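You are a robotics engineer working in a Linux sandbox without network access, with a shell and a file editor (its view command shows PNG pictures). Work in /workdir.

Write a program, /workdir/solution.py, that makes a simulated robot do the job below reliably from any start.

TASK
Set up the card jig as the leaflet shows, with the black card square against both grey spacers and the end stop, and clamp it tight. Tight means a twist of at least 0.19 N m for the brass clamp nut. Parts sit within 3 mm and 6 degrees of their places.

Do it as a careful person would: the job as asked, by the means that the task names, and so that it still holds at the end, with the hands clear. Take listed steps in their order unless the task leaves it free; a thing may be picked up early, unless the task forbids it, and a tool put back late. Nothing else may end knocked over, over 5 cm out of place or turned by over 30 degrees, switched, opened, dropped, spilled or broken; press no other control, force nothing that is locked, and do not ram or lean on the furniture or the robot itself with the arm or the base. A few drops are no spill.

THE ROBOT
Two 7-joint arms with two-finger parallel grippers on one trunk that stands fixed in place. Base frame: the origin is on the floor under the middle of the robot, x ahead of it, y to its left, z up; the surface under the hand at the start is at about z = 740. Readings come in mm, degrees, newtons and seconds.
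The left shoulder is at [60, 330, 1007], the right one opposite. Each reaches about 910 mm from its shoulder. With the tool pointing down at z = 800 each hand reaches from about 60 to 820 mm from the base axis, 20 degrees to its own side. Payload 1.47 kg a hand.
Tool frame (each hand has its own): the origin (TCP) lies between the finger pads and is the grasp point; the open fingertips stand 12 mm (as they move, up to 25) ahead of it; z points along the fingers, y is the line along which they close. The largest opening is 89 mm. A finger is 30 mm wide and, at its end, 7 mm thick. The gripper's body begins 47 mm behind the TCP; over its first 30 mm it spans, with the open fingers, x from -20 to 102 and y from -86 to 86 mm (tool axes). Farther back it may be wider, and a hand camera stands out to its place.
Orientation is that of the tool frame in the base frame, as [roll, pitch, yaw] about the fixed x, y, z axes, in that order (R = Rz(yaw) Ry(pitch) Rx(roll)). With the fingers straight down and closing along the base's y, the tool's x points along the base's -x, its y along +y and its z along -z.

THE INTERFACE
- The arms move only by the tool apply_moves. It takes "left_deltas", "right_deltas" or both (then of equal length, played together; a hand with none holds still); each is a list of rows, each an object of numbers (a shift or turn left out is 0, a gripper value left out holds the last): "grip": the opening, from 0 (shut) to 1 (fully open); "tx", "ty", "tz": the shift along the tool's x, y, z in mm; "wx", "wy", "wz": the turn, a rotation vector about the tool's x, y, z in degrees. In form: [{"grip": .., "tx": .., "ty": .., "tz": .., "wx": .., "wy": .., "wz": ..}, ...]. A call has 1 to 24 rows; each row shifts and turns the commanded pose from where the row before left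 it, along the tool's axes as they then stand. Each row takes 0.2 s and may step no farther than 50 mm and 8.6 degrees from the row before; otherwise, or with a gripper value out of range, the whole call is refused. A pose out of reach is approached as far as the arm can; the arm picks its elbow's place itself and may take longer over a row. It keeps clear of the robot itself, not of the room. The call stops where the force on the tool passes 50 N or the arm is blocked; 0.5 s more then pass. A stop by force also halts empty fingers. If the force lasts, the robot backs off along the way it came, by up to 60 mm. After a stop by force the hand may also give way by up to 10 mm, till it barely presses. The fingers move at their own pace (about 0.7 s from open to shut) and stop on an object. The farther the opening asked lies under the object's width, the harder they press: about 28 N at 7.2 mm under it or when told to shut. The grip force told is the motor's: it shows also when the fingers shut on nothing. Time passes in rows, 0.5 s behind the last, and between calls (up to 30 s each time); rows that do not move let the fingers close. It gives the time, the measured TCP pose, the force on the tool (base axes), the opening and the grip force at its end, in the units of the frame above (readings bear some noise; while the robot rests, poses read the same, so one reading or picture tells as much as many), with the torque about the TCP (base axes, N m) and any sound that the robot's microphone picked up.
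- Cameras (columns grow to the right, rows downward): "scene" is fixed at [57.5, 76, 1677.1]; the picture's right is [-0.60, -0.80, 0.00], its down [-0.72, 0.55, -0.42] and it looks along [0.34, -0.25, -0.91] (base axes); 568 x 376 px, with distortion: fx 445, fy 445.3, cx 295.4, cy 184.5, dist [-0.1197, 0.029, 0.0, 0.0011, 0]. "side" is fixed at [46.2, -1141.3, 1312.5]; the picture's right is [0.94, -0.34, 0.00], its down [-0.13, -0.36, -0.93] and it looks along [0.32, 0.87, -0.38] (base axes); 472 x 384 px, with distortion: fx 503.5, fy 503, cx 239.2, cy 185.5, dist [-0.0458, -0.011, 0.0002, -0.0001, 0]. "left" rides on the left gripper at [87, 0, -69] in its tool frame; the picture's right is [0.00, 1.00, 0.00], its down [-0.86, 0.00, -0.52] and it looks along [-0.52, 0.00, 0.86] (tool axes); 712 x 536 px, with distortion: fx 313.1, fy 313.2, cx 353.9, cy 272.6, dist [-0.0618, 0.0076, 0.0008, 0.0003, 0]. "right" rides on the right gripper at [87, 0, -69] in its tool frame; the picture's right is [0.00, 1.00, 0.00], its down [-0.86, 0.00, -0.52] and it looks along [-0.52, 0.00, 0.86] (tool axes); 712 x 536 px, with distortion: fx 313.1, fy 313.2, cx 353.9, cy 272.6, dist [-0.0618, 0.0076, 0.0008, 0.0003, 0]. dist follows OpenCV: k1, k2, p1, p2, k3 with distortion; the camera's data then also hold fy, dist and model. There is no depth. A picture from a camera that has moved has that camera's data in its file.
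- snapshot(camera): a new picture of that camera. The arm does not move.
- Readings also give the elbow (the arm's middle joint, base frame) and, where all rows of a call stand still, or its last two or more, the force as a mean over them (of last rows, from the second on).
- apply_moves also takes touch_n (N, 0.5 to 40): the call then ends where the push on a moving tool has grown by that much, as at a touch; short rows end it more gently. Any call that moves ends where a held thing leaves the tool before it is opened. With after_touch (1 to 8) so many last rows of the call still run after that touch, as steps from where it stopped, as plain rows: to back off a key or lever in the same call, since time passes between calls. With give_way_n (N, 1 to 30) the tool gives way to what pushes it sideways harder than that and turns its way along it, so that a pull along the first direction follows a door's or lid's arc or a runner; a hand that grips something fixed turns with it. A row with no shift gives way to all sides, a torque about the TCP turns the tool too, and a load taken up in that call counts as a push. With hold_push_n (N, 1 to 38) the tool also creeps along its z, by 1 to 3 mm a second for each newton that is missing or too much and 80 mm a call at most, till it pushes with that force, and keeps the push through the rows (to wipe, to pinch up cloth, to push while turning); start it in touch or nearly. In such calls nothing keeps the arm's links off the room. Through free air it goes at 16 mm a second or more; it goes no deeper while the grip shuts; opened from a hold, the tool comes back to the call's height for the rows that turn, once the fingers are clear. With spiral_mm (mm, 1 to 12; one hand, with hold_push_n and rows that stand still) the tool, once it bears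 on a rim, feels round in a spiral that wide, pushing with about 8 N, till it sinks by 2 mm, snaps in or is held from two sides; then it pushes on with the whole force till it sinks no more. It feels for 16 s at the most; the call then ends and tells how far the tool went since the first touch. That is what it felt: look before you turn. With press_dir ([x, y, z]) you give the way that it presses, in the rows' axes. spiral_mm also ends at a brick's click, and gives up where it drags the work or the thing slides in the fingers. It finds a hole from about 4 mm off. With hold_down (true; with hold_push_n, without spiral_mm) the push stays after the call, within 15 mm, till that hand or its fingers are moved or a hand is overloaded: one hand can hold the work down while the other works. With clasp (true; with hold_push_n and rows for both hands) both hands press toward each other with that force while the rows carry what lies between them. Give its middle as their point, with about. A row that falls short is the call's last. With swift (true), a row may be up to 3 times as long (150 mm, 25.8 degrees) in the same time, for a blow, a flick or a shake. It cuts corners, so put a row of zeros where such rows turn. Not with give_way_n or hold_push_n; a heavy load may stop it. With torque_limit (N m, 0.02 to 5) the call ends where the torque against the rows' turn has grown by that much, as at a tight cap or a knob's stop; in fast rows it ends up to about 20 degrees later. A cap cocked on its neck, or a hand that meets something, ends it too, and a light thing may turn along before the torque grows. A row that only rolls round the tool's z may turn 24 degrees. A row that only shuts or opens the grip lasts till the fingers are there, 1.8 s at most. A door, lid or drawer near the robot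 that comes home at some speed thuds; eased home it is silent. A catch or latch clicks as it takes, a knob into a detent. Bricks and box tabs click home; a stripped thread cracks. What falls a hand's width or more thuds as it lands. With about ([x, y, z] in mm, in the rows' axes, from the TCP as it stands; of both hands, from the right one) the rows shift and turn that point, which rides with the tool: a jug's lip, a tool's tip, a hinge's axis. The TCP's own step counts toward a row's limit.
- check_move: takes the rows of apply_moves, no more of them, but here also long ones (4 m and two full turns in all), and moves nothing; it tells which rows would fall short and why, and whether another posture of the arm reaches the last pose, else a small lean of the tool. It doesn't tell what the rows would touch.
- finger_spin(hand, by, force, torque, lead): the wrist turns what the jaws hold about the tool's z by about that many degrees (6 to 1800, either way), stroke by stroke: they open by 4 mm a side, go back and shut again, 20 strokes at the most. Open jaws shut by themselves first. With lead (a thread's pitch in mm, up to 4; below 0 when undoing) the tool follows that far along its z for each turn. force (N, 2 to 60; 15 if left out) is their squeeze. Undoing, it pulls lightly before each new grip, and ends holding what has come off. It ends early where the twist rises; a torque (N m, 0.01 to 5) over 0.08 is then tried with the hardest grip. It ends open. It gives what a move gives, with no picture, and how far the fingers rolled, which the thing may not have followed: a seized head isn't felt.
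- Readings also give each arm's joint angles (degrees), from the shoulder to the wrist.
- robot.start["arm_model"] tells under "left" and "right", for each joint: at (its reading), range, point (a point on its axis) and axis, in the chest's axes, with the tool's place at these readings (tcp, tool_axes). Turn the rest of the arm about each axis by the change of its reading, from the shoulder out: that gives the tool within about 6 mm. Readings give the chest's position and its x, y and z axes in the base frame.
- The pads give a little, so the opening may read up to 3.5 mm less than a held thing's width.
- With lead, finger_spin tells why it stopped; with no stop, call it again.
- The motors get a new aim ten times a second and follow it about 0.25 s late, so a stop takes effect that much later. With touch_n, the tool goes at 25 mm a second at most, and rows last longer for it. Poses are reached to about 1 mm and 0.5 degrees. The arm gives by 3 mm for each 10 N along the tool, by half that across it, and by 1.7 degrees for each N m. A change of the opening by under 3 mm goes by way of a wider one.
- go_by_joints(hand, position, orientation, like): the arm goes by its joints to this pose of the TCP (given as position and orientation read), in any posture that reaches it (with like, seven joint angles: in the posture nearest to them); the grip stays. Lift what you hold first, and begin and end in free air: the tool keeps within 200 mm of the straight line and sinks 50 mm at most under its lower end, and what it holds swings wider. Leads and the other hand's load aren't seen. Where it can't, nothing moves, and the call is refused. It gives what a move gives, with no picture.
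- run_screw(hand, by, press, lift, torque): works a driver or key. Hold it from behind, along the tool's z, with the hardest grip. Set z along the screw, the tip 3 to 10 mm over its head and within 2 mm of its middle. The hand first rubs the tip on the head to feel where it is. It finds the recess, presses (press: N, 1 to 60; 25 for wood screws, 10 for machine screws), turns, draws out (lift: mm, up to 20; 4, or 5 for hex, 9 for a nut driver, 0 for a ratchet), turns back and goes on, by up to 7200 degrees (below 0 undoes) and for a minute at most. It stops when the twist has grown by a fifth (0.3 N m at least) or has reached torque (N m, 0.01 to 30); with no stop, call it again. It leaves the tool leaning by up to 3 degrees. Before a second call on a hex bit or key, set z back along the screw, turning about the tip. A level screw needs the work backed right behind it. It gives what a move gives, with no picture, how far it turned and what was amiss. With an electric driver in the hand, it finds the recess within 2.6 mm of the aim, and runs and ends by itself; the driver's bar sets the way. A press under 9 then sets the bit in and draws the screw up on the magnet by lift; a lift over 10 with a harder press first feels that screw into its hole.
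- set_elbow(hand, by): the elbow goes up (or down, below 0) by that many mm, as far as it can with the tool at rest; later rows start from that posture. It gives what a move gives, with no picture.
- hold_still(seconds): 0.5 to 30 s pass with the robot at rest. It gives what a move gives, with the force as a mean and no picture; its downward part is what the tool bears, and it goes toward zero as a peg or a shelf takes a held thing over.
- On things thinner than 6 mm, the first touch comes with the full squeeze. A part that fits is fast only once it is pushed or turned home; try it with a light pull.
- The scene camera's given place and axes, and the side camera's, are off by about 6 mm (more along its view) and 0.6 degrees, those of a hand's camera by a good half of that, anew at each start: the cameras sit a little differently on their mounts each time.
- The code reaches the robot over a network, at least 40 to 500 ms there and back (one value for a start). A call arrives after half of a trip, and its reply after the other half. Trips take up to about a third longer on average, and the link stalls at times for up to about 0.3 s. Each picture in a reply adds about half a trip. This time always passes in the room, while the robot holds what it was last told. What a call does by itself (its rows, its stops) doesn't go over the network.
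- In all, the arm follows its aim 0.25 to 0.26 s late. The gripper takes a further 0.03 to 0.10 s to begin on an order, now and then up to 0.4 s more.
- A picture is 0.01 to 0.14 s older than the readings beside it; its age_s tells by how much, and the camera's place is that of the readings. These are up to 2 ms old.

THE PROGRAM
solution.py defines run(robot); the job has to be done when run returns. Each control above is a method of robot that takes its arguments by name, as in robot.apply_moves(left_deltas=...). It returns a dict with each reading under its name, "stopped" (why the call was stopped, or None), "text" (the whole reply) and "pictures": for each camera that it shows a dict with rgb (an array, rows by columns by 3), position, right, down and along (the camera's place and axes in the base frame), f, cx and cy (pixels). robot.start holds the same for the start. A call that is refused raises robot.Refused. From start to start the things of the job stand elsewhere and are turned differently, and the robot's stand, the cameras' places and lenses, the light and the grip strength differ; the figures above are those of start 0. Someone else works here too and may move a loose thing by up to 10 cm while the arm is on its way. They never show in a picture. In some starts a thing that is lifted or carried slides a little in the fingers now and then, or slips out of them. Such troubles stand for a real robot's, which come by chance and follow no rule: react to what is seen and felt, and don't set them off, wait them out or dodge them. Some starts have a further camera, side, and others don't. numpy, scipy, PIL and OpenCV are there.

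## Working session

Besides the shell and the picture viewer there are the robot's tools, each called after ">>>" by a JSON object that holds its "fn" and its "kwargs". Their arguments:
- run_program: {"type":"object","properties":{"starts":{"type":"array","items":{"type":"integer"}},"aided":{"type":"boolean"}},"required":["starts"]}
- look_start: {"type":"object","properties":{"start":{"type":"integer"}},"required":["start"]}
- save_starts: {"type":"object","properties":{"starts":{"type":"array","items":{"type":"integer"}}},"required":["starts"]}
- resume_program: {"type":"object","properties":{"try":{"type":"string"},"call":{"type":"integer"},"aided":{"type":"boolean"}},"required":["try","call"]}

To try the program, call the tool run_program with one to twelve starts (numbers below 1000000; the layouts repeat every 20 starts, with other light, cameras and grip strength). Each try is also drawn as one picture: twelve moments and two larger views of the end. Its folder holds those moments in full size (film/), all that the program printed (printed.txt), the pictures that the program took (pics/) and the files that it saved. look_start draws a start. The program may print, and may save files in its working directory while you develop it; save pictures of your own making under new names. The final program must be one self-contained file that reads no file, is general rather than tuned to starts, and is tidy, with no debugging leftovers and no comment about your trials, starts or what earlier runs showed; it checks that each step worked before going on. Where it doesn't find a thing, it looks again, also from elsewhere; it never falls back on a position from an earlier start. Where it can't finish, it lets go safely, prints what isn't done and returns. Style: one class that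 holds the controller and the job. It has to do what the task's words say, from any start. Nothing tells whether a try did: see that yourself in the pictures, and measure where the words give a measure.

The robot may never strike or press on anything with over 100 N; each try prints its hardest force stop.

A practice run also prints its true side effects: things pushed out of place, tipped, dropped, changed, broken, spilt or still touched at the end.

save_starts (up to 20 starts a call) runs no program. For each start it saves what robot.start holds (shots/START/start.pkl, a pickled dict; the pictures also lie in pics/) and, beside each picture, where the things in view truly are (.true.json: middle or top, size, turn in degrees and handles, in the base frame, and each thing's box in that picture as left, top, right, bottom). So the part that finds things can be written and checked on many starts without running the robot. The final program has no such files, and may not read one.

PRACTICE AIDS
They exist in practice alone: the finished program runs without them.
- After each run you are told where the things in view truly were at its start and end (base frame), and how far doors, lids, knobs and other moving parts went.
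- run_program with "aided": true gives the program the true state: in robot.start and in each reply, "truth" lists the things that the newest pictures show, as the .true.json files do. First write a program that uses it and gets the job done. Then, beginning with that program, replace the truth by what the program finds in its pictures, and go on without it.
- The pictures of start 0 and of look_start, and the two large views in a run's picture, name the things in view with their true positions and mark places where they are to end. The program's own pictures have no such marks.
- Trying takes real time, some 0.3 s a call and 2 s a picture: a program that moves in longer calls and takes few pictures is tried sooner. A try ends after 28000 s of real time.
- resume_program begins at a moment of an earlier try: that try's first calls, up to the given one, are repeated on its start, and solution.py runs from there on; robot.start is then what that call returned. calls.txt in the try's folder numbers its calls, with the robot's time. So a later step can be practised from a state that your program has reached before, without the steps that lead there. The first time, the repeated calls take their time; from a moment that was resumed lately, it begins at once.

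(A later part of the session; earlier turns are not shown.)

```bash
cd /workdir && cat src/a_geometry.py
```

```text
"""Set up the card jig: riser, two spacers, end stop, card, toe clamp and brass nut.

Lengths are in mm and angles in degrees. Poses are 4 x 4 matrices. Unless said otherwise they are
in the bench frame: the origin is the middle of the plate's top as it is first seen, x runs toward
the end stop, y toward the spacers and z up. Each arm measures that frame, and its camera's mount,
for itself.
"""
from contextlib import suppress
from functools import cache
from itertools import product
from types import SimpleNamespace

import cv2
import numpy as np
from numpy.linalg import inv as inverse, norm
from scipy.optimize import least_squares, minimize
from scipy.spatial.transform import Rotation


# ---------------------------------------------------------------------------------- poses

def pose(at=(0, 0, 0), yaw=0.0, pitch=0.0, roll=0.0):
    matrix = np.eye(4)
    matrix[:3, :3] = Rotation.from_euler('xyz', [roll, pitch, yaw], degrees=True).as_matrix()
    matrix[:3, 3] = at
    return matrix


def nudge(step):
    """The pose that shifts by step[:3] and turns by the rotation vector step[3:]."""
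    matrix = np.eye(4)
    matrix[:3, :3] = cv2.Rodrigues(np.radians(np.asarray(step[3:6], float)))[0]
    matrix[:3, 3] = step[:3]
    return matrix


def step_of(matrix):
    """The inverse of nudge."""
    return np.r_[matrix[:3, 3], Rotation.from_matrix(matrix[:3, :3]).as_rotvec(degrees=True)]


def apply(matrix, points):
    return np.asarray(points, float) @ matrix[:3, :3].T + matrix[:3, 3]


def raised(matrix, height):
    return pose((0, 0, height)) @ matrix


def downward(at, yaw=0.0, lean=0.0):
    """A tool pose with the fingers down. At yaw 0 the camera is on the robot's side, and a
    positive lean lifts the camera."""
    return pose(at, yaw) @ pose(pitch=180 + lean)


def heading(tool):
    """The yaw of a tool pose, as downward takes it."""
    return np.degrees(np.arctan2(-tool[0, 1], tool[1, 1]))


def tilt(matrix):
    """The angle between a pose's z axis and the vertical."""
    return np.degrees(np.arccos(min(1.0, abs(matrix[2, 2]))))


def wrap(angle):
    return (angle + 180.0) % 360.0 - 180.0


def turned(matrix, turn):
    """The pose turned about its own origin, by a turn given in the outer frame."""
    return pose(matrix[:3, 3]) @ turn @ pose(-matrix[:3, 3]) @ matrix


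def apart(one, other):
    """How far two poses differ, a degree counting as a millimetre."""
    return norm(step_of(inverse(one) @ other))


def between(start, goal, pace, turn=None):
    """Poses on the straight way to the goal, pace mm or 8 degrees apart at most. turn is the way
    round about the vertical, if not the shortest."""
    if turn is None:
        turn = wrap(heading(goal) - heading(start))
    shift = goal[:3, 3] - start[:3, 3]
    swing = step_of(inverse(start) @ pose(yaw=-turn) @ goal) * (0, 0, 0, 1, 1, 1)
    count = int(max(norm(shift) / pace, (abs(turn) + norm(swing)) / 8.0)) + 1
    return [pose(share * shift) @ turned(start @ nudge(share * swing), pose(yaw=share * turn))
            for share in np.arange(1, count + 1) / count]


# ---------------------------------------------------------------------------------- shapes

def block(low, high, is_round=False):
    """A solid between two corners: a box, or an upright cylinder."""
    low, high = np.array(low, float), np.array(high, float)
    return pose((low + high) / 2), (high - low) / 2, is_round


def placed(matrix, solids):
    return [(matrix @ frame, half, is_round) for frame, half, is_round in solids]


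def clearance(points, solids):
    """The distance from each point to the nearest solid; negative inside one."""
    least = np.full(len(points), np.inf)
    for frame, half, is_round in solids:
        local = (points - frame[:3, 3]) @ frame[:3, :3]
        out = np.abs(local) - half
        if is_round:
            out = np.c_[np.hypot(local[:, 0], local[:, 1]) - half[0], out[:, 2]]
        least = np.minimum(least, norm(np.maximum(out, 0), axis=1) + np.minimum(out.max(1), 0))
    return least


def floor_under(points, solids):
    """The height of the highest of the level solids over or under each point."""
    height = np.full(len(points), -np.inf)
    for frame, half, _ in solids:
        over = (np.abs((points[:, :2] - frame[:2, 3]) @ frame[:2, :2]) < half[:2]).all(1)
        height[over] = np.maximum(height[over], frame[2, 3] + half[2])
    return height


def hidden(points, eye, solids):
    """Which points one of the solids, taken as a box, hides from the eye."""
    behind = np.zeros(len(points), bool)
    for frame, half, _ in solids:
        start = (eye - frame[:3, 3]) @ frame[:3, :3]
        way = (points - eye) @ frame[:3, :3] + 1e-9
        first, second = (-half - start) / way, (half - start) / way
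        enter, leave = np.minimum(first, second).max(1), np.maximum(first, second).min(1)
        behind |= (enter < leave) & (enter < 1) & (leave > 0)
    return behind


def edge(start, end, one, other, graze=0.17, margin=1.5):
    """Samples of an edge, as rows of: point, direction, the normals of its two faces, and graze.
    The edge shows where the sight line meets one of the faces at more than that sine; with no
    graze it shows only as part of the outline."""
    start, end = np.array(start, float), np.array(end, float)
    length = norm(end - start)
    if length < 2 * margin + 1:
        spots = [0.5]
    else:
        spots = np.linspace(margin, length - margin, max(2, int(length / 2.5))) / length
    return [np.r_[start + s * (end - start), (end - start) / length, one, other, graze] for s in spots]


def circle(radius, sides, x=0.0, y=0.0):
    angles = np.arange(sides) * 2 * np.pi / sides
    return np.c_[x + radius * np.cos(angles), y + radius * np.sin(angles)]


def rectangle(length, width):
    return np.array([(-1, -1), (1, -1), (1, 1), (-1, 1)]) * (length / 2, width / 2)


def prism(outline, bottom, top, graze=0.17, margin=1.5):
    """The edges of an upright prism over an anticlockwise outline."""
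    outline = np.array(outline, float)
    sides = np.roll(outline, -1, axis=0) - outline
    normals = np.c_[sides[:, 1], -sides[:, 0], 0 * sides[:, 0]] / norm(sides, axis=1)[:, None]
    rows = []
    for i, (corner, side) in enumerate(zip(outline, sides)):
        for z, up in ((top, 1), (bottom, -1)):
            rows += edge((*corner, z), (*(corner + side), z), (0, 0, up), normals[i], graze, margin)
        rows += edge((*corner, bottom), (*corner, top), normals[i - 1], normals[i], graze * (len(outline) < 12))
    return np.array(rows)


def bores(places, radius, bottom, top):
    """The edges at both ends of upright holes along the x axis."""
    rows = []
    for x, (z, up) in product(places, ((top, 1), (bottom, -1))):
        ring = circle(radius, 16, x)
        for start, end in zip(ring, np.roll(ring, -1, axis=0)):
            rows += edge((*start, z), (*end, z), (0, 0, up), (0, 0, up), 0.45)
    return np.array(rows).reshape(-1, 13)


def on_side(edges):
    """The edges of a prism, turned so that its outline stands in the x-z plane."""
    turn = pose(roll=90)[:3, :3]
    return np.c_[(edges[:, :12].reshape(-1, 3) @ turn.T).reshape(-1, 12), edges[:, 12]]


class Part(SimpleNamespace):
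    __eq__, __hash__ = object.__eq__, object.__hash__


def make_part(name, size, colour, body, holes, bore, depths, rests, is_round=False, solids=None):
    """A loose part. Its frame is in its middle, with x along it and z along its holes. body holds
    its edges as they show in a picture. depths says how far below its top the fingertips may hold
    it, the best first. rests lists the ways it can lie on a level surface, the right way up first,
    each as the height of its middle, its pitch and its roll."""
    half = np.array(size, float) / 2
    frame, extent, _ = solids[0] if solids else block(-half, half)
    underside = frame[2, 3] - extent[2]
    return Part(
        name=name, size=2 * half, colour=colour, holes=holes, depths=depths, underside=underside,
        rests=[pose((0, 0, z), 0, pitch, roll) for z, pitch, roll in rests], is_round=is_round,
        symmetric=solids is None, solids=solids or [block(-half, half, is_round)],
        edges=np.vstack([body, bores(holes, bore, underside, half[2])]))


RISER = make_part('riser block', (72, 48, 12), 'blue', prism(rectangle(71.8, 47.8), -5.4, 6),
                  holes=(-20, 20), bore=3.45, depths=(8, 6), rests=[(6, 0, 0), (24, 0, 90)])
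SPACER = make_part('grey spacer', (29, 29, 16), 'grey', prism(circle(14.45, 36), -6.8, 7.6),
                   holes=(0,), bore=4.05, depths=(10, 7), rests=[(8, 0, 0), (14.5, 0, 90)], is_round=True)
STOP = make_part('end stop', (48, 18, 20), 'white', prism(rectangle(47.8, 17.8), -9.5, 10),
                 holes=(-14, 14), bore=3.45, depths=(10, 6.5), rests=[(10, 0, 0), (9, 0, 90), (24, 90, 0)])
CARD = make_part('black card', (85.8, 54, 0.8), 'black', prism(rectangle(85.6, 53.9), -0.4, 0.4, 0, 4),
                 holes=(), bore=0, depths=(3.5,), rests=[(0.4, 0, 0)])
CLAMP = make_part('toe clamp', (68.6, 22, 21), 'yellow',
                  on_side(prism([(-34.3, 2.5), (26.3, 2.5), (26.3, -10.5), (34.3, -10.5), (34.3, 10.5),
                                 (-34.3, 10.5)], -10.9, 10.9)),
                  holes=(-3.4, 20.6), bore=3.45, depths=(10, 8, 6),
                  rests=[(5, -12, 0), (11, 0, 90), (11, 0, -90), (10.5, 0, 180)],
                  solids=[block((-34.3, -11, 2.5), (34.3, 11, 10.5)), block((26.3, -11, -10.5), (34.3, 11, 10.5))])
NUT = make_part('brass nut', (24, 24, 14), 'brass', prism(circle(12.1, 36), -1.3, 7),
                holes=(0,), bore=3.2, depths=(9, 7), rests=[(7, 0, 0), (12, 0, 90)], is_round=True)


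# ---------------------------------------------------------------------------------- the jig

PLATE_SIZE = (135.0, 165.0)
BOARD_TOP, TABLE_TOP = -12.0, -20.0
PLATE_HEIGHT = 760.0        # about how high the plate's top is above the floor
PINS = ((17.5, 7.5, 8), (-22.5, 7.5, 8), (25.5, 49.3, 12), (-30.5, 49.3, 12), (49.7, 21.5, 14),
        (49.7, -6.5, 14), (-2.5, -42.5, 34), (-2.5, -66.5, 23))     # x, y, height
PIN_SOLIDS = [block((x - 3, y - 3, 0), (x + 3, y + 3, height), True) for x, y, height in PINS]
PLATE = block((-67.5, -82.5, -60), (67.5, 82.5, 0))
BOARD = block((-107.5, -199, -60), (92.5, 191, BOARD_TOP))
SURFACES = [BOARD,
            block((-122, -210, -60), (600, 900, TABLE_TOP)),        # the table
            block((-107.5, 206, -60), (92.5, 646, BOARD_TOP)),      # the neighbouring board
            block((9, 128, -60), (73, 164, 0))]                     # the card's rest
CLAMP_RESTS = [block((39, -131, -60), (56, -121, 1)), block((39, -165, -60), (56, -155, 1))]
NEIGHBOURS = [block((20, 224, -60), (44, 248, 21), True),           # the other kit's two fittings,
              block((20, 284, -60), (44, 308, 33), True),
              block((-35, 343, -60), (65, 540, -4)),                # its stand,
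              block((-33, 445, -60), (53, 531, 67), True),
              block((-92, 215, -60), (-58, 640, 11)),               # its row of parts
              block((215, 340, -60), (600, 900, 110))]              # and the engraver
FIXTURES = SURFACES + CLAMP_RESTS + NEIGHBOURS
UNSEEN = block((-122, -210, -60), (600, 900, 10))                   # where loose parts may lie


def make_step(part, at, yaw, pin_top, home=2.5):
    """A step of the leaflet, with the part's seat on the plate. rise is how far above its seat the
    part meets the top of its pins, and home how far above its seat it may be let go."""
    return SimpleNamespace(part=part, seat=pose(at, yaw), rise=pin_top - at[2] - part.underside, home=home)


STEPS = [make_step(RISER, (-2.5, 7.5, 6), 0, 8),
         make_step(SPACER, (25.5, 49.3, 8), 0, 12),
         make_step(SPACER, (-30.5, 49.3, 8), 0, 12),
         make_step(STOP, (49.7, 7.5, 10), 90, 14),
         make_step(CARD, (-2.0, 8.0, 12.4), 0, 20),
         make_step(CLAMP, (-2.5, -45.9, 10.5), -90, 34),
         make_step(NUT, (-2.5, -42.5, 28), 0, 34, home=9)]


def card_gaps(card, seated):
    """The gaps from the card to each spacer and to the end stop."""
    gaps = []
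    for part, matrix in seated:
        x, y, _ = np.abs(apply(inverse(card), matrix[:3, 3]))
        if part is SPACER:
            gaps.append(y - (CARD.size[1] + SPACER.size[1]) / 2)
        elif part is STOP:
            gaps.append(x - (CARD.size[0] + STOP.size[1]) / 2)
    return gaps


# ---------------------------------------------------------------------------------- the robot

SIDE = {'left': 1, 'right': -1}
FULL_OPENING = 89.0
RIGHTING_TURN = 72.0        # turned this far, a part falls on to its next face by itself
CAMERA_MOUNT = pose((86.8, 0, -69.6), 90, 0, -31.15)


def fingertip(opening):
    """How far the fingertips stand ahead of the tool's origin; they swing forward as they shut."""
    return -30.0 + np.sqrt(55.0 ** 2 - (opening / 2 - 8.9) ** 2)


def hand_solids(opening):
    """The fingers and the gripper's body as the hand camera sees them, in the tool frame."""
    half, tip = opening / 2, fingertip(opening)
    solids = [block((-40, -90, -80), (22, 90, -43))]
    for inner, outer, end in ((half - 1, half + 10, tip + 1.5), (half - 1, half + 45, tip - 36)):
        solids += [block((-17, inner, -60), (17, outer, end)), block((-17, -outer, -60), (17, -inner, end))]
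    return solids


@cache
def hand_points(narrow, wide):
    """Points on the fingers, as they move between two openings, and on the hand above them."""
    points = []
    for opening in (narrow, wide):
        half, tip = opening / 2, fingertip(opening)
        points += product(np.linspace(-15, 15, 7), (half + 1, half + 4.5, half + 8.3), tip - np.array([0, 7, 14, 25]))
        points += product((-15, 0, 15), (half + 15,), (tip - 40,))
        points += product((-20, 20), (half + 42,), (-47, -77))
    points += product((50, 104), (0, 25), (-47, -95))
    points += [(x, y, z) for x, y in circle(48, 8) for z in (-100, -170, -250)]
    points = np.array(points, float)
    return np.vstack([points, points * (1, -1, 1)])


def inside(part, matrix, solids):
    """Whether the middle of the part's body lies in one of the solids."""
    return clearance((matrix @ part.solids[0][0])[None, :3, 3], solids)[0] < 0


def same_place(part, one, other):
    """Whether two poses are too near each other to be those of two such parts."""
    return norm(one[:3, 3] - other[:3, 3]) < 22 or inside(part, one, placed(other, part.solids))


def nearest_rest(part, matrix):
    """Which of the part's ways to lie comes nearest to the pose."""
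    return max(part.rests, key=lambda rest: rest[2, :3] @ matrix[2, :3])


def holds(part, matrix, righting):
    """The ways to hold a part as it lies. Each is its pose in the tool frame, its width between the
    pads, and what speaks against that hold. For righting, the fingers close along the axis that the
    part has to turn about, and lean far enough to either side to allow that turn."""
    body, half, _ = part.solids[0]
    stand = np.eye(4)
    stand[:3, :3] = np.round(nearest_rest(part, matrix)[:3, :3])
    length, width, height = 2 * np.abs(stand[:3, :3]) @ half
    if stand[2, 2] > 0:
        depths = part.depths
        turns = range(0, 360, 15 if part.is_round else 90 if part in (RISER, STOP) else 180)
    else:
        depths = min(height / 2 + 5, height - 3, 19) - np.array([0, 2.5])
        turns = range(0, 360, 90) if not righting else (90, 270) if stand[0, 0] else (0, 180)
    leans = (-10, -16, RIGHTING_TURN - 10, RIGHTING_TURN - 16) if righting else (0, -8, 8, -16, 16)
    for turn, (rank, depth), lean in product(turns, enumerate(depths), leans):
        across = width if turn % 180 == 0 else length
        asides = (0, -9, 9) if length - across > 20 and part is not CARD else (0,)
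        for aside in asides:
            tool = pose(yaw=turn) @ downward((aside, 0, 0), 0, lean) @ pose((0, 0, depth - height / 2 - fingertip(across)))
            cost = 4 * rank + (0.1 if righting else 0.7) * abs(lean) + 0.5 * abs(aside) + 3 * (across > width)
            yield inverse(tool) @ stand @ inverse(body), float(across), cost


def squeezed(part, held):
    """A part's pose in the tool frame, once the pads have centred it and turned it flat between them."""
    if not part.is_round or abs(held[1, 2]) > 0.7:
        axis = held[:3, np.abs(held[1, :3]).argmax()]
        swing = np.cross(axis * np.sign(axis[1]), (0, 1, 0))
    else:
        swing = np.cross(held[:3, 2], held[:3, 2] * (1, 0, 1))
    held = turned(held, nudge(np.r_[0, 0, 0, np.degrees(swing)]))
    return pose((0, -(held @ part.solids[0][0])[1, 3], 0)) @ held


def tippings(part, lie):
    """The poses, just over a surface, from which a part that lay on its side falls the right way."""
    turn = step_of(lie) * (0, 0, 0, 1, 1, 1)
    for sense in (-1, 1) if part.symmetric and part is not NUT or lie[2, 2] < -0.5 else (-1,):
        tipped = nudge(turn * (1 + sense * RIGHTING_TURN / norm(turn)))
        yield raised(tipped, max(21.0, 4 - apply(tipped, part.edges[:, :3])[:, 2].min()))
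```

```bash
cd /workdir && sed -n 1,420p src/d_job.py
```

```text
# ---------------------------------------------------------------------------------- the job

CALIBRATION_VIEWS = (((30, 0), 270, 30, 15), ((0, -75), 185, 30, -8), ((0, 75), 190, 40, 8),
                     ((-20, 0), 170, 105, 0), ((0, 0), 200, 160, 25))     # aim, distance, wrist turn, lean
LOOKOUTS = ((10, 0), (0, -130), (100, 300), (0, 140), (110, -80), (110, 120), (110, 450), (-30, 320))
CARD_DROP = (-1.5, -5.5, 5.0)   # where the card is let go, from its seat: a finger needs room by the spacers
CARD_GAP = 0.6                  # the card counts as touching within this
NUT_TORQUE = 0.27               # N m; safely over the 0.19 that counts as tight
BLOCKED = 100.0                 # the cost of a pose in which the hand would touch something


class Unfinished(Exception):
    """The job cannot go on; the text says why."""


class CardJig:
    """The controller of both arms, and the job."""

    def __init__(self, robot):
        self.robot = robot
        self.state = robot.start
        self.bench = {}                                         # the bench frame, as each arm reads it
        self.plate = np.eye(4)                                  # where the plate is now
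        self.mount = dict.fromkeys(SIDE, CAMERA_MOUNT)
        self.white = {}                                         # for each hand that is calibrated
        self.active = None                                      # the hand that is over the bench
        self.load = None                                        # the hold on the part in that hand
        self.leaflet = []
        self.loose = []                                         # (part, pose) as last seen
        self.seated = []                                        # (part, pose) on the jig
        self.misses = []                                        # (hand, tool pose) of grips that failed

    # ------------------------------------------------------------------ the arms

    def tool(self, hand):
        roll, pitch, yaw = self.state[hand + '_orientation']
        return inverse(self.bench[hand]) @ pose(self.state[hand + '_position'], yaw, pitch, roll)

    def opening(self, hand):
        return self.state[hand + '_width']

    def shoulder(self, hand):
        return apply(inverse(self.bench[hand]), (60, 330 * SIDE[hand], 1007))

    def bearing(self, hand, point):
        x, y, _ = point - self.shoulder(hand)
        return np.degrees(np.arctan2(y, x))

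    def wrist_turn(self, hand, tool):
        """Where the last joint stands in its range of one turn. At both ends of that range the
        camera points at the arm's own shoulder; the elbow can make up for some 25 degrees more."""
        return SIDE[hand] * (heading(tool) - self.bearing(hand, tool[:3, 3])) % 360

    def stretch(self, hand, tool):
        """The distance from shoulder to wrist; the straight arm spans 649 mm."""
        wrist = apply(tool, (0, 0, -247)) - self.shoulder(hand)
        along = wrist @ tool[:3, 2]
        return np.hypot(along, norm(wrist - along * tool[:3, 2]) - 76)

    def turn_toward(self, hand, start, goal):
        """The turn about the vertical from start to goal that the wrist can make."""
        joint = self.state[hand + '_joint angles'][6] + 180
        now = joint + wrap(self.wrist_turn(hand, start) - joint)
        ends = self.wrist_turn(hand, goal) + np.array([-360, 0, 360])
        end = min(ends[(ends > -15) & (ends < 375)], key=lambda value: abs(value - now))
        swing = wrap(self.bearing(hand, goal[:3, 3]) - self.bearing(hand, start[:3, 3]))
        return SIDE[hand] * (end - now) + swing

    def nearer_hand(self, point):
        return min(SIDE, key=lambda hand: norm(self.shoulder(hand) - point) - 60 * (hand == self.active))

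    # ------------------------------------------------------------------ moving

    def send(self, hand, rows, **options):
        """Play rows; False if the robot stopped them."""
        for first in range(0, len(rows), 24):
            self.state = self.robot.apply_moves(**{hand + '_deltas': rows[first:first + 24]}, **options)
            if self.state['stopped']:
                return False
        return True

    def move(self, hand, goal, pace=35.0, turn=None, opening=None, **options):
        """Go straight to a pose, by pace mm a row; False if the robot stopped on the way."""
        start = self.tool(hand)
        way = [start] + between(start, goal, pace, turn)
        rows = [dict(zip(('tx', 'ty', 'tz', 'wx', 'wy', 'wz'), step_of(inverse(last) @ here).tolist()))
                for last, here in zip(way, way[1:])]
        if opening is not None:
            rows[0]['grip'] = min(1.0, float(opening) / FULL_OPENING)
        return self.send(hand, rows, **options)

    def shift(self, hand, by, pace=35.0, **options):
        return self.move(hand, pose(by) @ self.tool(hand), pace, **options)

    def settle(self, hand, goal, within):
        """Correct the error that a move has left; False if the robot stopped."""
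        for _ in range(5):
            error = goal[:3, 3] - self.tool(hand)[:3, 3]
            if norm(error[:2]) < within and abs(error[2]) < 1.5:
                break
            if not self.shift(hand, 0.7 * error, 5):
                return False
        return True

    def grip(self, hand, opening):
        self.send(hand, [{'grip': float(np.clip(opening / FULL_OPENING, 0, 1))}])

    def rise(self, hand, height):
        """Go straight up to at least this height; False if the robot stopped."""
        lack = height - self.tool(hand)[2, 3]
        return lack < 2 or self.shift(hand, (0, 0, lack), 11 if self.load else 25)

    def unfold(self, hand):
        """An upper arm that is turned over backward brings the first joint to its end on the far
        side of the bench. Swing such an arm over, high above the bench, so that it leans forward."""
        _, lean, twist, *_ = self.state[hand + '_joint angles']
        if lean < 0 and twist < 0 and self.rise(hand, 190):
            bearing = self.bearing(hand, np.zeros(3))
            turn = float(np.clip(self.wrist_turn(hand, self.tool(hand)), 40, 320))
            spot = apply(pose(self.shoulder(hand) * (1, 1, 0), bearing), (480, 0, 200))
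            goal = self.bench[hand] @ downward(spot, bearing + SIDE[hand] * turn)
            with suppress(self.robot.Refused):
                self.state = self.robot.go_by_joints(
                    hand=hand, position=goal[:3, 3].tolist(),
                    orientation=Rotation.from_matrix(goal[:3, :3]).as_euler('xyz', degrees=True).tolist(),
                    like=[float(-SIDE[hand] * bearing - 35), 15, 40, 105, -10, 65, turn - 175])

    def travel(self, hand, goal, opening=None):
        """Go to a pose over the things on the bench; False if the hand did not get there."""
        if self.active != hand:
            self.park('left' if hand == 'right' else 'right')
            self.active = hand
        points = hand_points(self.opening(hand), opening or self.opening(hand))
        if self.load:
            points = np.vstack([points, apply(self.load.held, self.load.part.edges[::2, :3])])
        solids = self.obstacles() + [UNSEEN]
        for _ in range(3):
            self.unfold(hand)
            start = self.tool(hand)
            turn = self.turn_toward(hand, start, goal)
            for height in range(20, 240, 8):
                up, over = (raised(end, max(0.0, height - end[2, 3])) for end in (start, goal))
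                swept = np.vstack([apply(tool, points) for tool in [up] + between(up, over, 12, turn)])
                if clearance(swept, solids).min() > 9:
                    break
            if not (self.rise(hand, height) and self.move(hand, over, 22 if self.load else 40, turn, opening)):
                return False
            if apart(self.tool(hand), over) < 6:
                return over[2, 3] < goal[2, 3] + 2 or self.move(hand, goal, 10, touch_n=10)
        return False

    def park(self, hand):
        """Take a hand up and away to its own side."""
        side, plate = SIDE[hand], self.bench[hand][:3, 3]
        self.rise(hand, 130)
        spot = apply(inverse(self.bench[hand]), (330, side * max(330, 370 + side * plate[1]), plate[2] + 290))
        goal = downward(spot, self.bearing(hand, spot) + side * 40)
        self.move(hand, goal, 45, self.turn_toward(hand, self.tool(hand), goal))

    # ------------------------------------------------------------------ looking

    def look(self, hand):
        picture = self.robot.snapshot(camera=hand)['pictures'][hand]
        tool = self.tool(hand)
        return make_view(picture, tool @ self.mount[hand], placed(tool, hand_solids(self.opening(hand))))

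    def look_at(self, hand, point, distance, turn=25.0, lean=12.0):
        """Picture a point from above, with the wrist at the given place in its range."""
        bearing = self.bearing(hand, point)
        sight = np.array([-np.sin(np.radians(22)), 0, np.cos(np.radians(22))])
        about = downward((0, 0, 0), bearing + SIDE[hand] * turn, lean) @ pose(-CAMERA_MOUNT[:3, 3] - distance * sight)
        for toward_shoulder in range(0, 45, 4):
            goal = pose(point, bearing) @ pose(pitch=-toward_shoulder) @ pose(yaw=-bearing) @ about
            gap = clearance(apply(goal, hand_points(FULL_OPENING, FULL_OPENING)), self.obstacles()).min()
            if self.stretch(hand, goal) < 625 and gap > 12:
                break
        self.travel(hand, goal, None if self.load else FULL_OPENING)
        self.state = self.robot.hold_still(seconds=0.5)
        return self.look(hand)

    def find_plate(self):
        """Place the jig roughly, from the first pictures or else from new ones."""
        pictures = self.state['pictures']
        score, plate = max((spot_plate(fixed_view(pictures[name])) for name in ('scene', 'right', 'left')),
                           key=lambda result: result[0])
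        lookouts = [(430, -100), (430, -350), (430, 150), (580, -100)]
        while score < 0.75:
            if not lookouts:
                raise Unfinished('the jig plate was not found')
            self.bench = dict.fromkeys(SIDE, pose((*lookouts.pop(0), PLATE_HEIGHT)))
            view = self.look_at(self.nearer_hand(np.zeros(3)), np.zeros(3), 420)
            score, plate = spot_plate(reframed(view, self.bench['right']))
        self.bench = dict.fromkeys(SIDE, plate)

    def ready(self, hand):
        """Before a hand's first work, measure the plate and the camera's mount with it."""
        if hand in self.white:
            return hand
        for _ in range(3):
            views = [self.look_at(hand, apply(self.plate, (*aim, 0)), *stance) for aim, *stance in CALIBRATION_VIEWS]
            score, plate = spot_plate(reframed(views[0], self.bench[hand]))
            plate = inverse(self.bench[hand]) @ plate if score > 0.75 and not self.white else self.plate
            correction, plate, support = fit_plate(views, plate, calibrating=True)
            if support > 0.7:
                break
        else:
            raise Unfinished('the jig plate could not be measured')
        error = plate @ inverse(self.plate)
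        measured = self.bench[hand] @ error
        self.bench.update({arm: measured for arm in SIDE if arm not in self.white})
        self.mount[hand] = self.mount[hand] @ correction
        views = [reframed(view, inverse(error)) for view in views[:3]]
        for view in views:
            view.camera = view.camera @ correction
        self.white[hand] = find_white(views[0])
        self.leaflet = self.leaflet or find_leaflet(views)
        for view in reversed(views):
            self.scan(hand, view)
        return hand

    def follow_plate(self, hand, view):
        """The plate lies loose on its board. If the view doesn't show it in its place, look for it
        from above and take the new place over; True if that was needed."""
        def fit(guess):
            on_top = placed(guess @ inverse(self.plate), self.solids(self.seated))
            if self.load:
                on_top += placed(self.tool(hand) @ self.load.held, self.load.part.solids)
            _, plate, support = fit_plate([behind(view, on_top)], guess)
            return pose((*plate[:2, 3], 0), step_of(plate)[5]), support

        plate, support = fit(self.plate)
        if support > 0.8 and apart(plate, self.plate) < 1.6:
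            return False
        for turn in (25, 115, 205):
            view = self.look_at(hand, self.plate[:3, 3], 270, turn)
            plate, support = fit(self.plate)
            if support < 0.8:
                plate, support = fit(inverse(self.bench[hand]) @ spot_plate(reframed(view, self.bench[hand]))[1])
            if support > 0.7:
                shift, self.plate = plate @ inverse(self.plate), plate
                self.seated = [(part, shift @ matrix) for part, matrix in self.seated]
                if self.load:
                    self.load.target = shift @ self.load.target
                return True
        raise Unfinished('the jig plate is no longer seen')

    def solids(self, things, but=None):
        """The solids of (part, pose) pairs, but for the one at the given pose."""
        return [solid for part, matrix in things for solid in placed(matrix, part.solids)
                if but is None or norm(matrix[:3, 3] - but[:3, 3]) > 8]

    def obstacles(self, but=None):
        jig = placed(self.plate, [PLATE] + PIN_SOLIDS) + self.solids(self.seated)
        return FIXTURES + self.leaflet + jig + self.solids(self.loose, but)

    def floors(self):
        """What a loose part may lie on."""
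        flat = [(part, matrix) for part, matrix in self.seated if part in (RISER, CARD)]
        return SURFACES + placed(self.plate, [PLATE]) + self.solids(flat)

    def scan(self, hand, view, sought=None):
        """Bring the list of loose parts up to date with a view; gives the poses of the sought kind."""
        wanted = list(dict.fromkeys(step.part for step in STEPS[len(self.seated):]))
        taken = CLAMP_RESTS + NEIGHBOURS + self.leaflet + self.solids(self.seated)
        reach = 0.9 * view.camera[2, 3]
        found = survey(wanted, sought, view, self.white[hand], reach, self.floors(), taken)

        def stands(part, matrix):
            """Whether an earlier sighting still holds."""
            gone = part is sought and norm(matrix[:2, 3] - aim_of(view)) < reach - 40 and in_sight(
                view, apply(matrix, part.edges[:, :3])).all()
            return not gone and not any(other is part and same_place(part, matrix, place) for other, place in found)

        self.loose = found + [thing for thing in self.loose if thing[0] in wanted and stands(*thing)]
        return [matrix for part, matrix in found if part is sought]

    def forget(self, part, matrix):
        """Strike whatever was thought to lie in the place of this part."""
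        self.loose = [(other, place) for other, place in self.loose if not (
            same_place(part, place, matrix) if other is part else inside(other, place, placed(matrix, part.solids)))]

    def inspect(self, part, point):
        """Measure the part near this point from two close views. Gives its pose and the views, or None."""
        hand = self.ready(self.nearer_hand(point))
        aside = apply(pose(yaw=self.bearing(hand, point)), (0, -50 * np.sign(point[1]), 0))
        views, guesses = [], []
        for aim in (point + aside, point):
            views.append(self.look_at(hand, aim, 185))
            guesses += [guess for guess in self.scan(hand, views[-1], part) if norm(guess[:2, 3] - point[:2]) < 50]
        fits = []
        for guess in guesses:
            others = self.solids(self.seated) + self.solids([thing for thing in self.loose if thing[0] is not part])
            fits.append(fit_resting(part, guess, [behind(view, others) for view in views], self.floors()))
        fits = [(matrix, support) for matrix, support in fits if support > 0.6]
        if not fits:
            return None
        matrix, _ = max(fits, key=lambda fit: fit[1] - 0.01 * norm(fit[0][:2, 3] - point[:2]))
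        self.forget(part, matrix)
        self.loose.append((part, matrix))
        return matrix, views

    def locate(self, part):
        """Find a loose part of this kind: where it was last seen, else round there, else anywhere."""
        lookouts = [np.array([*place, BOARD_TOP]) for place in LOOKOUTS]
        if part is SPACER:
            lookouts.insert(0, lookouts.pop(2))
        misses = 0
        while lookouts and misses < 6:
            known = [matrix for other, matrix in self.loose if other is part]
            if known:
                matrix = min(known, key=lambda matrix: norm(matrix[:3, 3]))
                result = self.inspect(part, matrix[:3, 3])
                if result:
                    return result
                misses += 1
                self.forget(part, matrix)
                lookouts.insert(0, matrix[:3, 3])
            hand = self.ready(self.nearer_hand(lookouts[0]))
            self.scan(hand, self.look_at(hand, lookouts.pop(0), 270, turn=25 + 20 * misses), part)
        raise Unfinished(f'the {part.name} was not found')

    # ------------------------------------------------------------------ planning a hold

    def effort(self, hand, tool, points, solids):
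        """How awkward a pose is for the hand: BLOCKED or more if it touches something."""
        stretch = self.stretch(hand, tool)
        if not 290 < stretch < 642:
            return np.inf
        gap = clearance(apply(tool, points), solids).min()
        wrist = abs(self.wrist_turn(hand, tool) - 180) + 2 * max(0.0, tilt(tool) - 20)
        return (0.5 * max(0.0, stretch - 615) + 3 * max(0.0, 4 - gap) + BLOCKED * (gap < 1)
                + 0.15 * max(0.0, wrist - 165) + 2 * (1 - np.cos(np.radians(heading(tool)))))

    def best_target(self, hold, targets, solids):
        """The easiest of the poses to bring a held part to, and its cost."""
        points = hand_points(hold.across, hold.across + 5)
        costs = [self.effort(hold.hand, target @ inverse(hold.held), points, solids) for target in targets]
        return targets[np.argmin(costs)], min(costs)

    def plan(self, part, matrix, targets, righting=False):
        """The easiest hold by which the part can be taken from its pose and put at one of the targets."""
        solids = self.obstacles(matrix)
        options = []
        for (held, across, cost), hand, room in product(holds(part, matrix, righting), SIDE, (7, 3.5)):
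            points = hand_points(across, min(across + 2 * room, FULL_OPENING))
            tool = matrix @ inverse(held)
            cost += 3 * (room < 7) + (hand != self.active) + self.effort(hand, tool, points, solids)
            cost += 8 * sum(other == hand and apart(tool, missed) < 25 for other, missed in self.misses)
            options.append(SimpleNamespace(part=part, hand=hand, held=held, across=across, room=room, cost=cost))
        best = SimpleNamespace(cost=np.inf)
        for hold in sorted(options, key=lambda hold: hold.cost):
            if hold.cost >= best.cost:
                break
            hold.target, cost = self.best_target(hold, targets, solids)
            hold.cost += cost
            if hold.cost < best.cost:
                best = hold
        return best

    def free_places(self, lie, but=None):
        """The given pose, at any yaw, in the roomiest places on the board."""
        frame, half, _ = BOARD
        places = ground_grid((-80, -170), (81, 171), BOARD_TOP, 10).reshape(-1, 3)
        standing = [solid for solid in self.obstacles(but) if solid[0][2, 3] + solid[1][2] > BOARD_TOP + 1]
        room = np.minimum(clearance(places + (0, 0, 4), standing), (half - np.abs(places - frame[:3, 3]))[:, :2].min(1))
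        targets = []
        while not targets or room.max() > 38:
            place = places[room.argmax()]
            targets += [pose(place, yaw) @ lie for yaw in range(0, 360, 30)]
            room[norm(places - place, axis=1) < 50] = 0
        return targets

    # ------------------------------------------------------------------ handling a part

    def holding(self):
        return self.load.across - 5 < self.opening(self.load.hand) < self.load.across + 4

    def take(self, hold, matrix, views):
        """Look once more from just above the part, then grip it; False if that failed."""
        part, hand = hold.part, self.ready(hold.hand)
        tool = matrix @ inverse(hold.held)
        self.misses.append((hand, tool))
        if not self.travel(hand, tool @ pose((0, 0, -32)), hold.across + 2 * hold.room):
            return False
        others = self.solids(self.seated) + self.solids(self.loose, matrix)
        views = [behind(view, others) for view in views + [self.look(hand)]]
        seen, _ = fit_resting(part, matrix, views, self.floors())
        seen, support = fit_part(part, seen, views[-1:], (2, 2, 0.1, 0.1, 0.1, 2), (4, 2.5, 1.5))
        if support < 0.55:
            return False
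        tool = seen @ inverse(hold.held)
        above = tool @ pose((0, 0, -16))
        if self.move(hand, above, 8, touch_n=6) and self.settle(hand, above, 0.8):
            self.move(hand, tool, 2.5, touch_n=4)
        if apart(self.tool(hand), tool) < 4.5:
            hold.held = inverse(self.tool(hand)) @ seen
            self.grip(hand, 0)
            self.load = hold
            if self.holding():
                hold.held = squeezed(part, hold.held)
                self.misses.pop()
                self.forget(part, matrix)
                self.draw_clear(seen)
                return True
            self.load = None
            self.grip(hand, hold.across + 2 * hold.room)
        self.move(hand, self.tool(hand) @ pose((0, 0, -35)), 12)
        return False

    def draw_clear(self, matrix):
        """Slide a gripped part out from under the card's overhang, so that lifting it leaves the card."""
        for card in [place for part, place in self.loose if part is CARD]:
            outline = apply(inverse(card) @ matrix, self.load.part.edges[:, :3])
            under = outline[(np.abs(outline[:, :2]) < CARD.size[:2] / 2 + 3).all(1) & (outline[:, 2] < 3)]
            if len(under):
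                depths = CARD.size[:2] / 2 + 6 - np.abs(under[:, :2]).min(0)
                axis = depths.argmin()
                away = card[:2, axis] * np.sign(under[:, axis].mean())
                self.shift(self.load.hand, (*(away * depths[axis]), 0.5), 3, touch_n=15)
```

```bash
cd /workdir && sed -n 420,660p src/d_job.py
```

```text
                self.shift(self.load.hand, (*(away * depths[axis]), 0.5), 3, touch_n=15)

    def measure_hold(self, view):
        """See how the part sits in the fingers, as it may have slid; False if it is not seen there."""
        hold = self.load
        tool = self.tool(hold.hand)
        slides = sorted(product((0, -4, 4), (0, 4, 8), (0, -12, 12)), key=lambda slide: np.abs(slide) @ (1, 1, 0.3))
        best, best_support = None, 0.35
        for x, z, pitch in slides:
            guess = pose((x, 0, z)) @ turned(hold.held, pose(pitch=pitch))
            matrix, support = fit_part(hold.part, tool @ guess, [view], (3, 0.7, 1.5, 0.3, 2.5, 0.3), axes=tool)
            if support > best_support + 0.1:
                best, best_support = matrix, support
            if best_support > 0.75:
                break
        if best is not None:
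            hold.held = inverse(tool) @ best
        return best is not None

    def carry(self, height):
        """Bring the held part to this height over its target, and look at it. Gives the view, or
        None if the part is lost or cannot get there."""
        hold = self.load
        if self.travel(hold.hand, raised(hold.target, height) @ inverse(hold.held)) and self.holding():
            view = self.look(hold.hand)
            if self.measure_hold(view):
                return view
        return None

    def line_up(self, height):
        """Bring the held part to this height over its seat, wherever the plate now is; False if that failed."""
        view = self.carry(height)
        if view and self.follow_plate(self.load.hand, view):
            view = self.holding() and self.carry(height)
        return bool(view)

    def let_go(self):
        """Open the fingers and draw them back. Gives the part's pose as it was let go."""
        hold, self.load = self.load, None
        matrix = self.tool(hold.hand) @ hold.held
        self.grip(hold.hand, hold.across + 5)
        self.move(hold.hand, self.tool(hold.hand) @ pose((0, 0, -35)), 8)
        return matrix

    def set_down(self):
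        """Put the held part down at its target on the board, to be taken anew."""
        hold = self.load
        self.carry(12)
        if self.holding():
            self.shift(hold.hand, (0, 0, hold.target[2, 3] - (self.tool(hold.hand) @ hold.held)[2, 3] - 10), 2, touch_n=3)
        self.release()

    def release(self):
        """Let go of a part that is not at its seat, or of nothing if it has slipped out."""
        part = self.load.part
        matrix = self.let_go()
        matrix[2, 3] = max(floor_under(matrix[None, :3, 3], self.floors())[0], TABLE_TOP) + part.size[2] / 2
        self.loose.append((part, matrix))

    def give_up_hold(self):
        """Be rid of the held part safely after a failed move."""
        hold = self.load
        if self.holding():
            lie = nearest_rest(hold.part, self.tool(hold.hand) @ hold.held)
            hold.target, _ = self.best_target(hold, self.free_places(raised(lie, 3)), self.obstacles())
            self.set_down()
        else:
            print(f'The {hold.part.name} slipped out of the fingers.')
            self.release()

    def rearrange(self, part, matrix, views):
        """Turn a part that lies on its side, or move one that cannot go to its seat from where it lies."""
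        lie = nearest_rest(part, matrix)
        hold = SimpleNamespace(cost=np.inf)
        if lie is not part.rests[0]:
            targets = [target for tipped in tippings(part, lie) for target in self.free_places(tipped, matrix)]
            hold = self.plan(part, matrix, targets, righting=True)
        if hold.cost >= BLOCKED:
            hold = self.plan(part, matrix, self.free_places(raised(lie, 3), matrix))
        if hold.cost >= BLOCKED + 35:
            raise Unfinished(f'the {part.name} lies where neither hand can take it')
        if self.take(hold, matrix, views):
            self.set_down()

    # ------------------------------------------------------------------ the steps

    def push_on_pins(self, step):
        """Lower the held part on to its pins; False if it did not go on."""
        hold = self.load
        hand = hold.hand
        for _ in range(3):
            if not self.line_up(step.rise + 10):
                return False
            goal = hold.target @ inverse(hold.held)
            if self.effort(hand, goal, hand_points(hold.across, hold.across), self.obstacles()) > BLOCKED + 15:
                return False
            above = raised(goal, step.rise + 2.5)
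            if self.move(hand, above, 3, touch_n=10) and self.settle(hand, above, 0.4):
                self.shift(hand, (0, 0, goal[2, 3] - self.tool(hand)[2, 3] - 3), 1.5, touch_n=9)
            if self.holding() and self.tool(hand)[2, 3] - goal[2, 3] > step.home:
                down = -self.tool(hand)[2, :3]
                self.send(hand, [{'tz': 0.0}] * 2, hold_push_n=12, spiral_mm=4, press_dir=down.tolist())
            if self.holding() and self.tool(hand)[2, 3] - goal[2, 3] < step.home:
                return True
        return False

    def lay_card(self, step):
        """Lower the held card on to the riser, a little short of the spacers and the end stop."""
        hold = self.load
        if not self.line_up(12):
            return False
        goal = hold.target @ inverse(hold.held)
        if self.move(hold.hand, raised(goal, 3), 3, touch_n=5) and self.settle(hold.hand, raised(goal, 3), 0.4):
            self.shift(hold.hand, (0, 0, -12), 1, touch_n=2.5)
        return self.holding() and self.tool(hold.hand)[2, 3] - goal[2, 3] < 1

    def is_seated(self, step, matrix):
        """Whether a pose is that of the step's part on its pins, or of the card on the riser."""
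        error = inverse(self.plate @ step.seat) @ matrix
        turn = 0 if step.part.is_round else abs(step_of(error)[5])
        turn = min(turn, 180 - turn) if step.part.symmetric else turn
        if step.part is CARD:
            return norm(error[:2, 3]) < 14 and abs(error[2, 3]) < 4 and tilt(matrix) < 6 and turn < 12
        return norm(error[:2, 3]) < 2.5 and -2 < error[2, 3] < step.home and tilt(matrix) < 5 and turn < 4

    def place(self, step):
        """Get the step's part to its seat, whatever happens to it on the way."""
        part = step.part
        turns = range(0, 360, 15) if part.is_round else (0, 180) if part.symmetric else (0,)
        seats = [pose(CARD_DROP if part is CARD else (0, 0, 0)) @ step.seat @ pose(yaw=turn) for turn in turns]
        for _ in range(12):
            matrix, views = self.locate(part)
            if self.is_seated(step, matrix):
                self.forget(part, matrix)
                return matrix
            upright = nearest_rest(part, matrix) is part.rests[0]
            hold = self.plan(part, matrix, [self.plate @ seat for seat in seats]) if upright else None
            if hold is None or hold.cost >= BLOCKED + 25 * (part is CARD):
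                self.rearrange(part, matrix, views)
            elif self.take(hold, matrix, views):
                if not (self.lay_card if part is CARD else self.push_on_pins)(step):
                    self.give_up_hold()
                    continue
                matrix = self.let_go()
                view = behind(self.look(hold.hand), self.solids(self.seated))
                matrix[2, 3] = matrix[2, 3] if part is NUT else step.seat[2, 3]
                matrix, support = fit_part(part, matrix, [view], (1.5, 1.5, 1.5, 0.5, 0.5, 2))
                if support > 0.55 and self.is_seated(step, matrix):
                    return matrix
                self.loose.append((part, matrix))
        raise Unfinished(f'the {part.name} could not be put in its place')

    def square_card(self):
        """Slide the card into its corner with the fingertips, till it is seen to touch all three stops."""
        hand = self.ready(self.nearer_hand(np.zeros(3)))
        index = [part for part, _ in self.seated].index(CARD)
        for press in (3, 4, 6, 8, None):
            view = self.look_at(hand, self.plate[:3, 3], 160)
            self.follow_plate(hand, view)
            seat = self.plate @ STEPS[index].seat
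            for i, (part, matrix) in enumerate(self.seated[:index + 1]):
                if part is not RISER:
                    over = self.solids(self.seated[index + 1:])
                    matrix, support = fit_part(part, matrix, [behind(view, over)], (3, 3, 0.2, 0.1, 0.1, 3), (10, 6, 3, 1.5))
                    if support > 0.55:
                        self.seated[i] = part, matrix
                    elif part is CARD:
                        raise Unfinished('the card is no longer seen on the riser')
            card = self.seated[index][1]
            if max(card_gaps(card, self.seated)) < CARD_GAP:
                return
            if press:
                touch = downward(card[:3, 3] + (0, 4, fingertip(0)), 0)
                if self.travel(hand, raised(touch, 16), opening=1):
                    self.shift(hand, (0, 0, -22), 2, touch_n=2)
                    goal = pose(seat[:3, 3] - card[:3, 3] + (3.5, 4, 0)) @ self.tool(hand)
                    goal[2, 3] = self.tool(hand)[2, 3]
                    self.move(hand, goal, 0.8, hold_push_n=press)
                    self.shift(hand, (0, 0, 25), 4)
                    self.seated[index] = CARD, seat
        raise Unfinished('the card is not square against the spacers and the end stop')

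    def tighten(self):
        """Run the nut down its stud and tighten it."""
        seat = self.plate @ STEPS[-1].seat
        hand = self.ready(self.nearer_hand(seat[:3, 3]))
        yaw = self.bearing(hand, seat[:3, 3]) + SIDE[hand] * 180 + 75
        height = self.seated[-1][1][2, 3]
        for _ in range(3):
            tool = downward((*seat[:2, 3], height - 2 + fingertip(NUT.size[0])), yaw)
            tight = False
            if self.travel(hand, raised(tool, 22), NUT.size[0] + 12) and self.settle(hand, raised(tool, 22), 0.5):
                self.move(hand, tool, 3, touch_n=5)
                self.settle(hand, tool, 0.5)
                for _ in range(6):
                    self.state = self.robot.finger_spin(hand=hand, by=1800, lead=1.0, torque=NUT_TORQUE)
                    if self.state['stopped']:
                        tight = 'torque asked for' in self.state['stopped']
                        break
                self.grip(hand, NUT.size[0] + 14)
                self.shift(hand, (0, 0, 35), 8)
            view = self.look(hand)
            self.follow_plate(hand, view)
            seat = self.plate @ STEPS[-1].seat
            fits = [fit_part(NUT, raised(seat, rise), [view], (0.6, 0.6, 3, 0.1, 0.1, 0.1)) for rise in (0, 3, 6)]
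            nut, support = max(fits, key=lambda fit: fit[1])
            height = nut[2, 3] if support > 0.5 else seat[2, 3] + 1
            self.seated[-1] = NUT, raised(seat, height - seat[2, 3])
            if tight and support > 0.5 and height < seat[2, 3] + 2:
                return
        raise Unfinished('the nut is not tight')

    def run(self):
        try:
            self.find_plate()
            self.ready('right')
            for step in STEPS:
                self.seated.append((step.part, self.place(step)))
                print(f'The {step.part.name} is in its place.')
                if step.part in (CARD, NUT):
                    self.square_card()
            self.tighten()
            self.square_card()
            print('The card is square and clamped tight.')
        except (Unfinished, self.robot.Refused) as problem:
            if self.load:
                self.give_up_hold()
            left = [step.part.name for step in STEPS[len(self.seated):]] + ['clamping']
            print(f'Not finished: {problem}. Still to do: {", ".join(left)}.')
        if self.active:
            self.park(self.active)


def run(robot):
    CardJig(robot).run()
```

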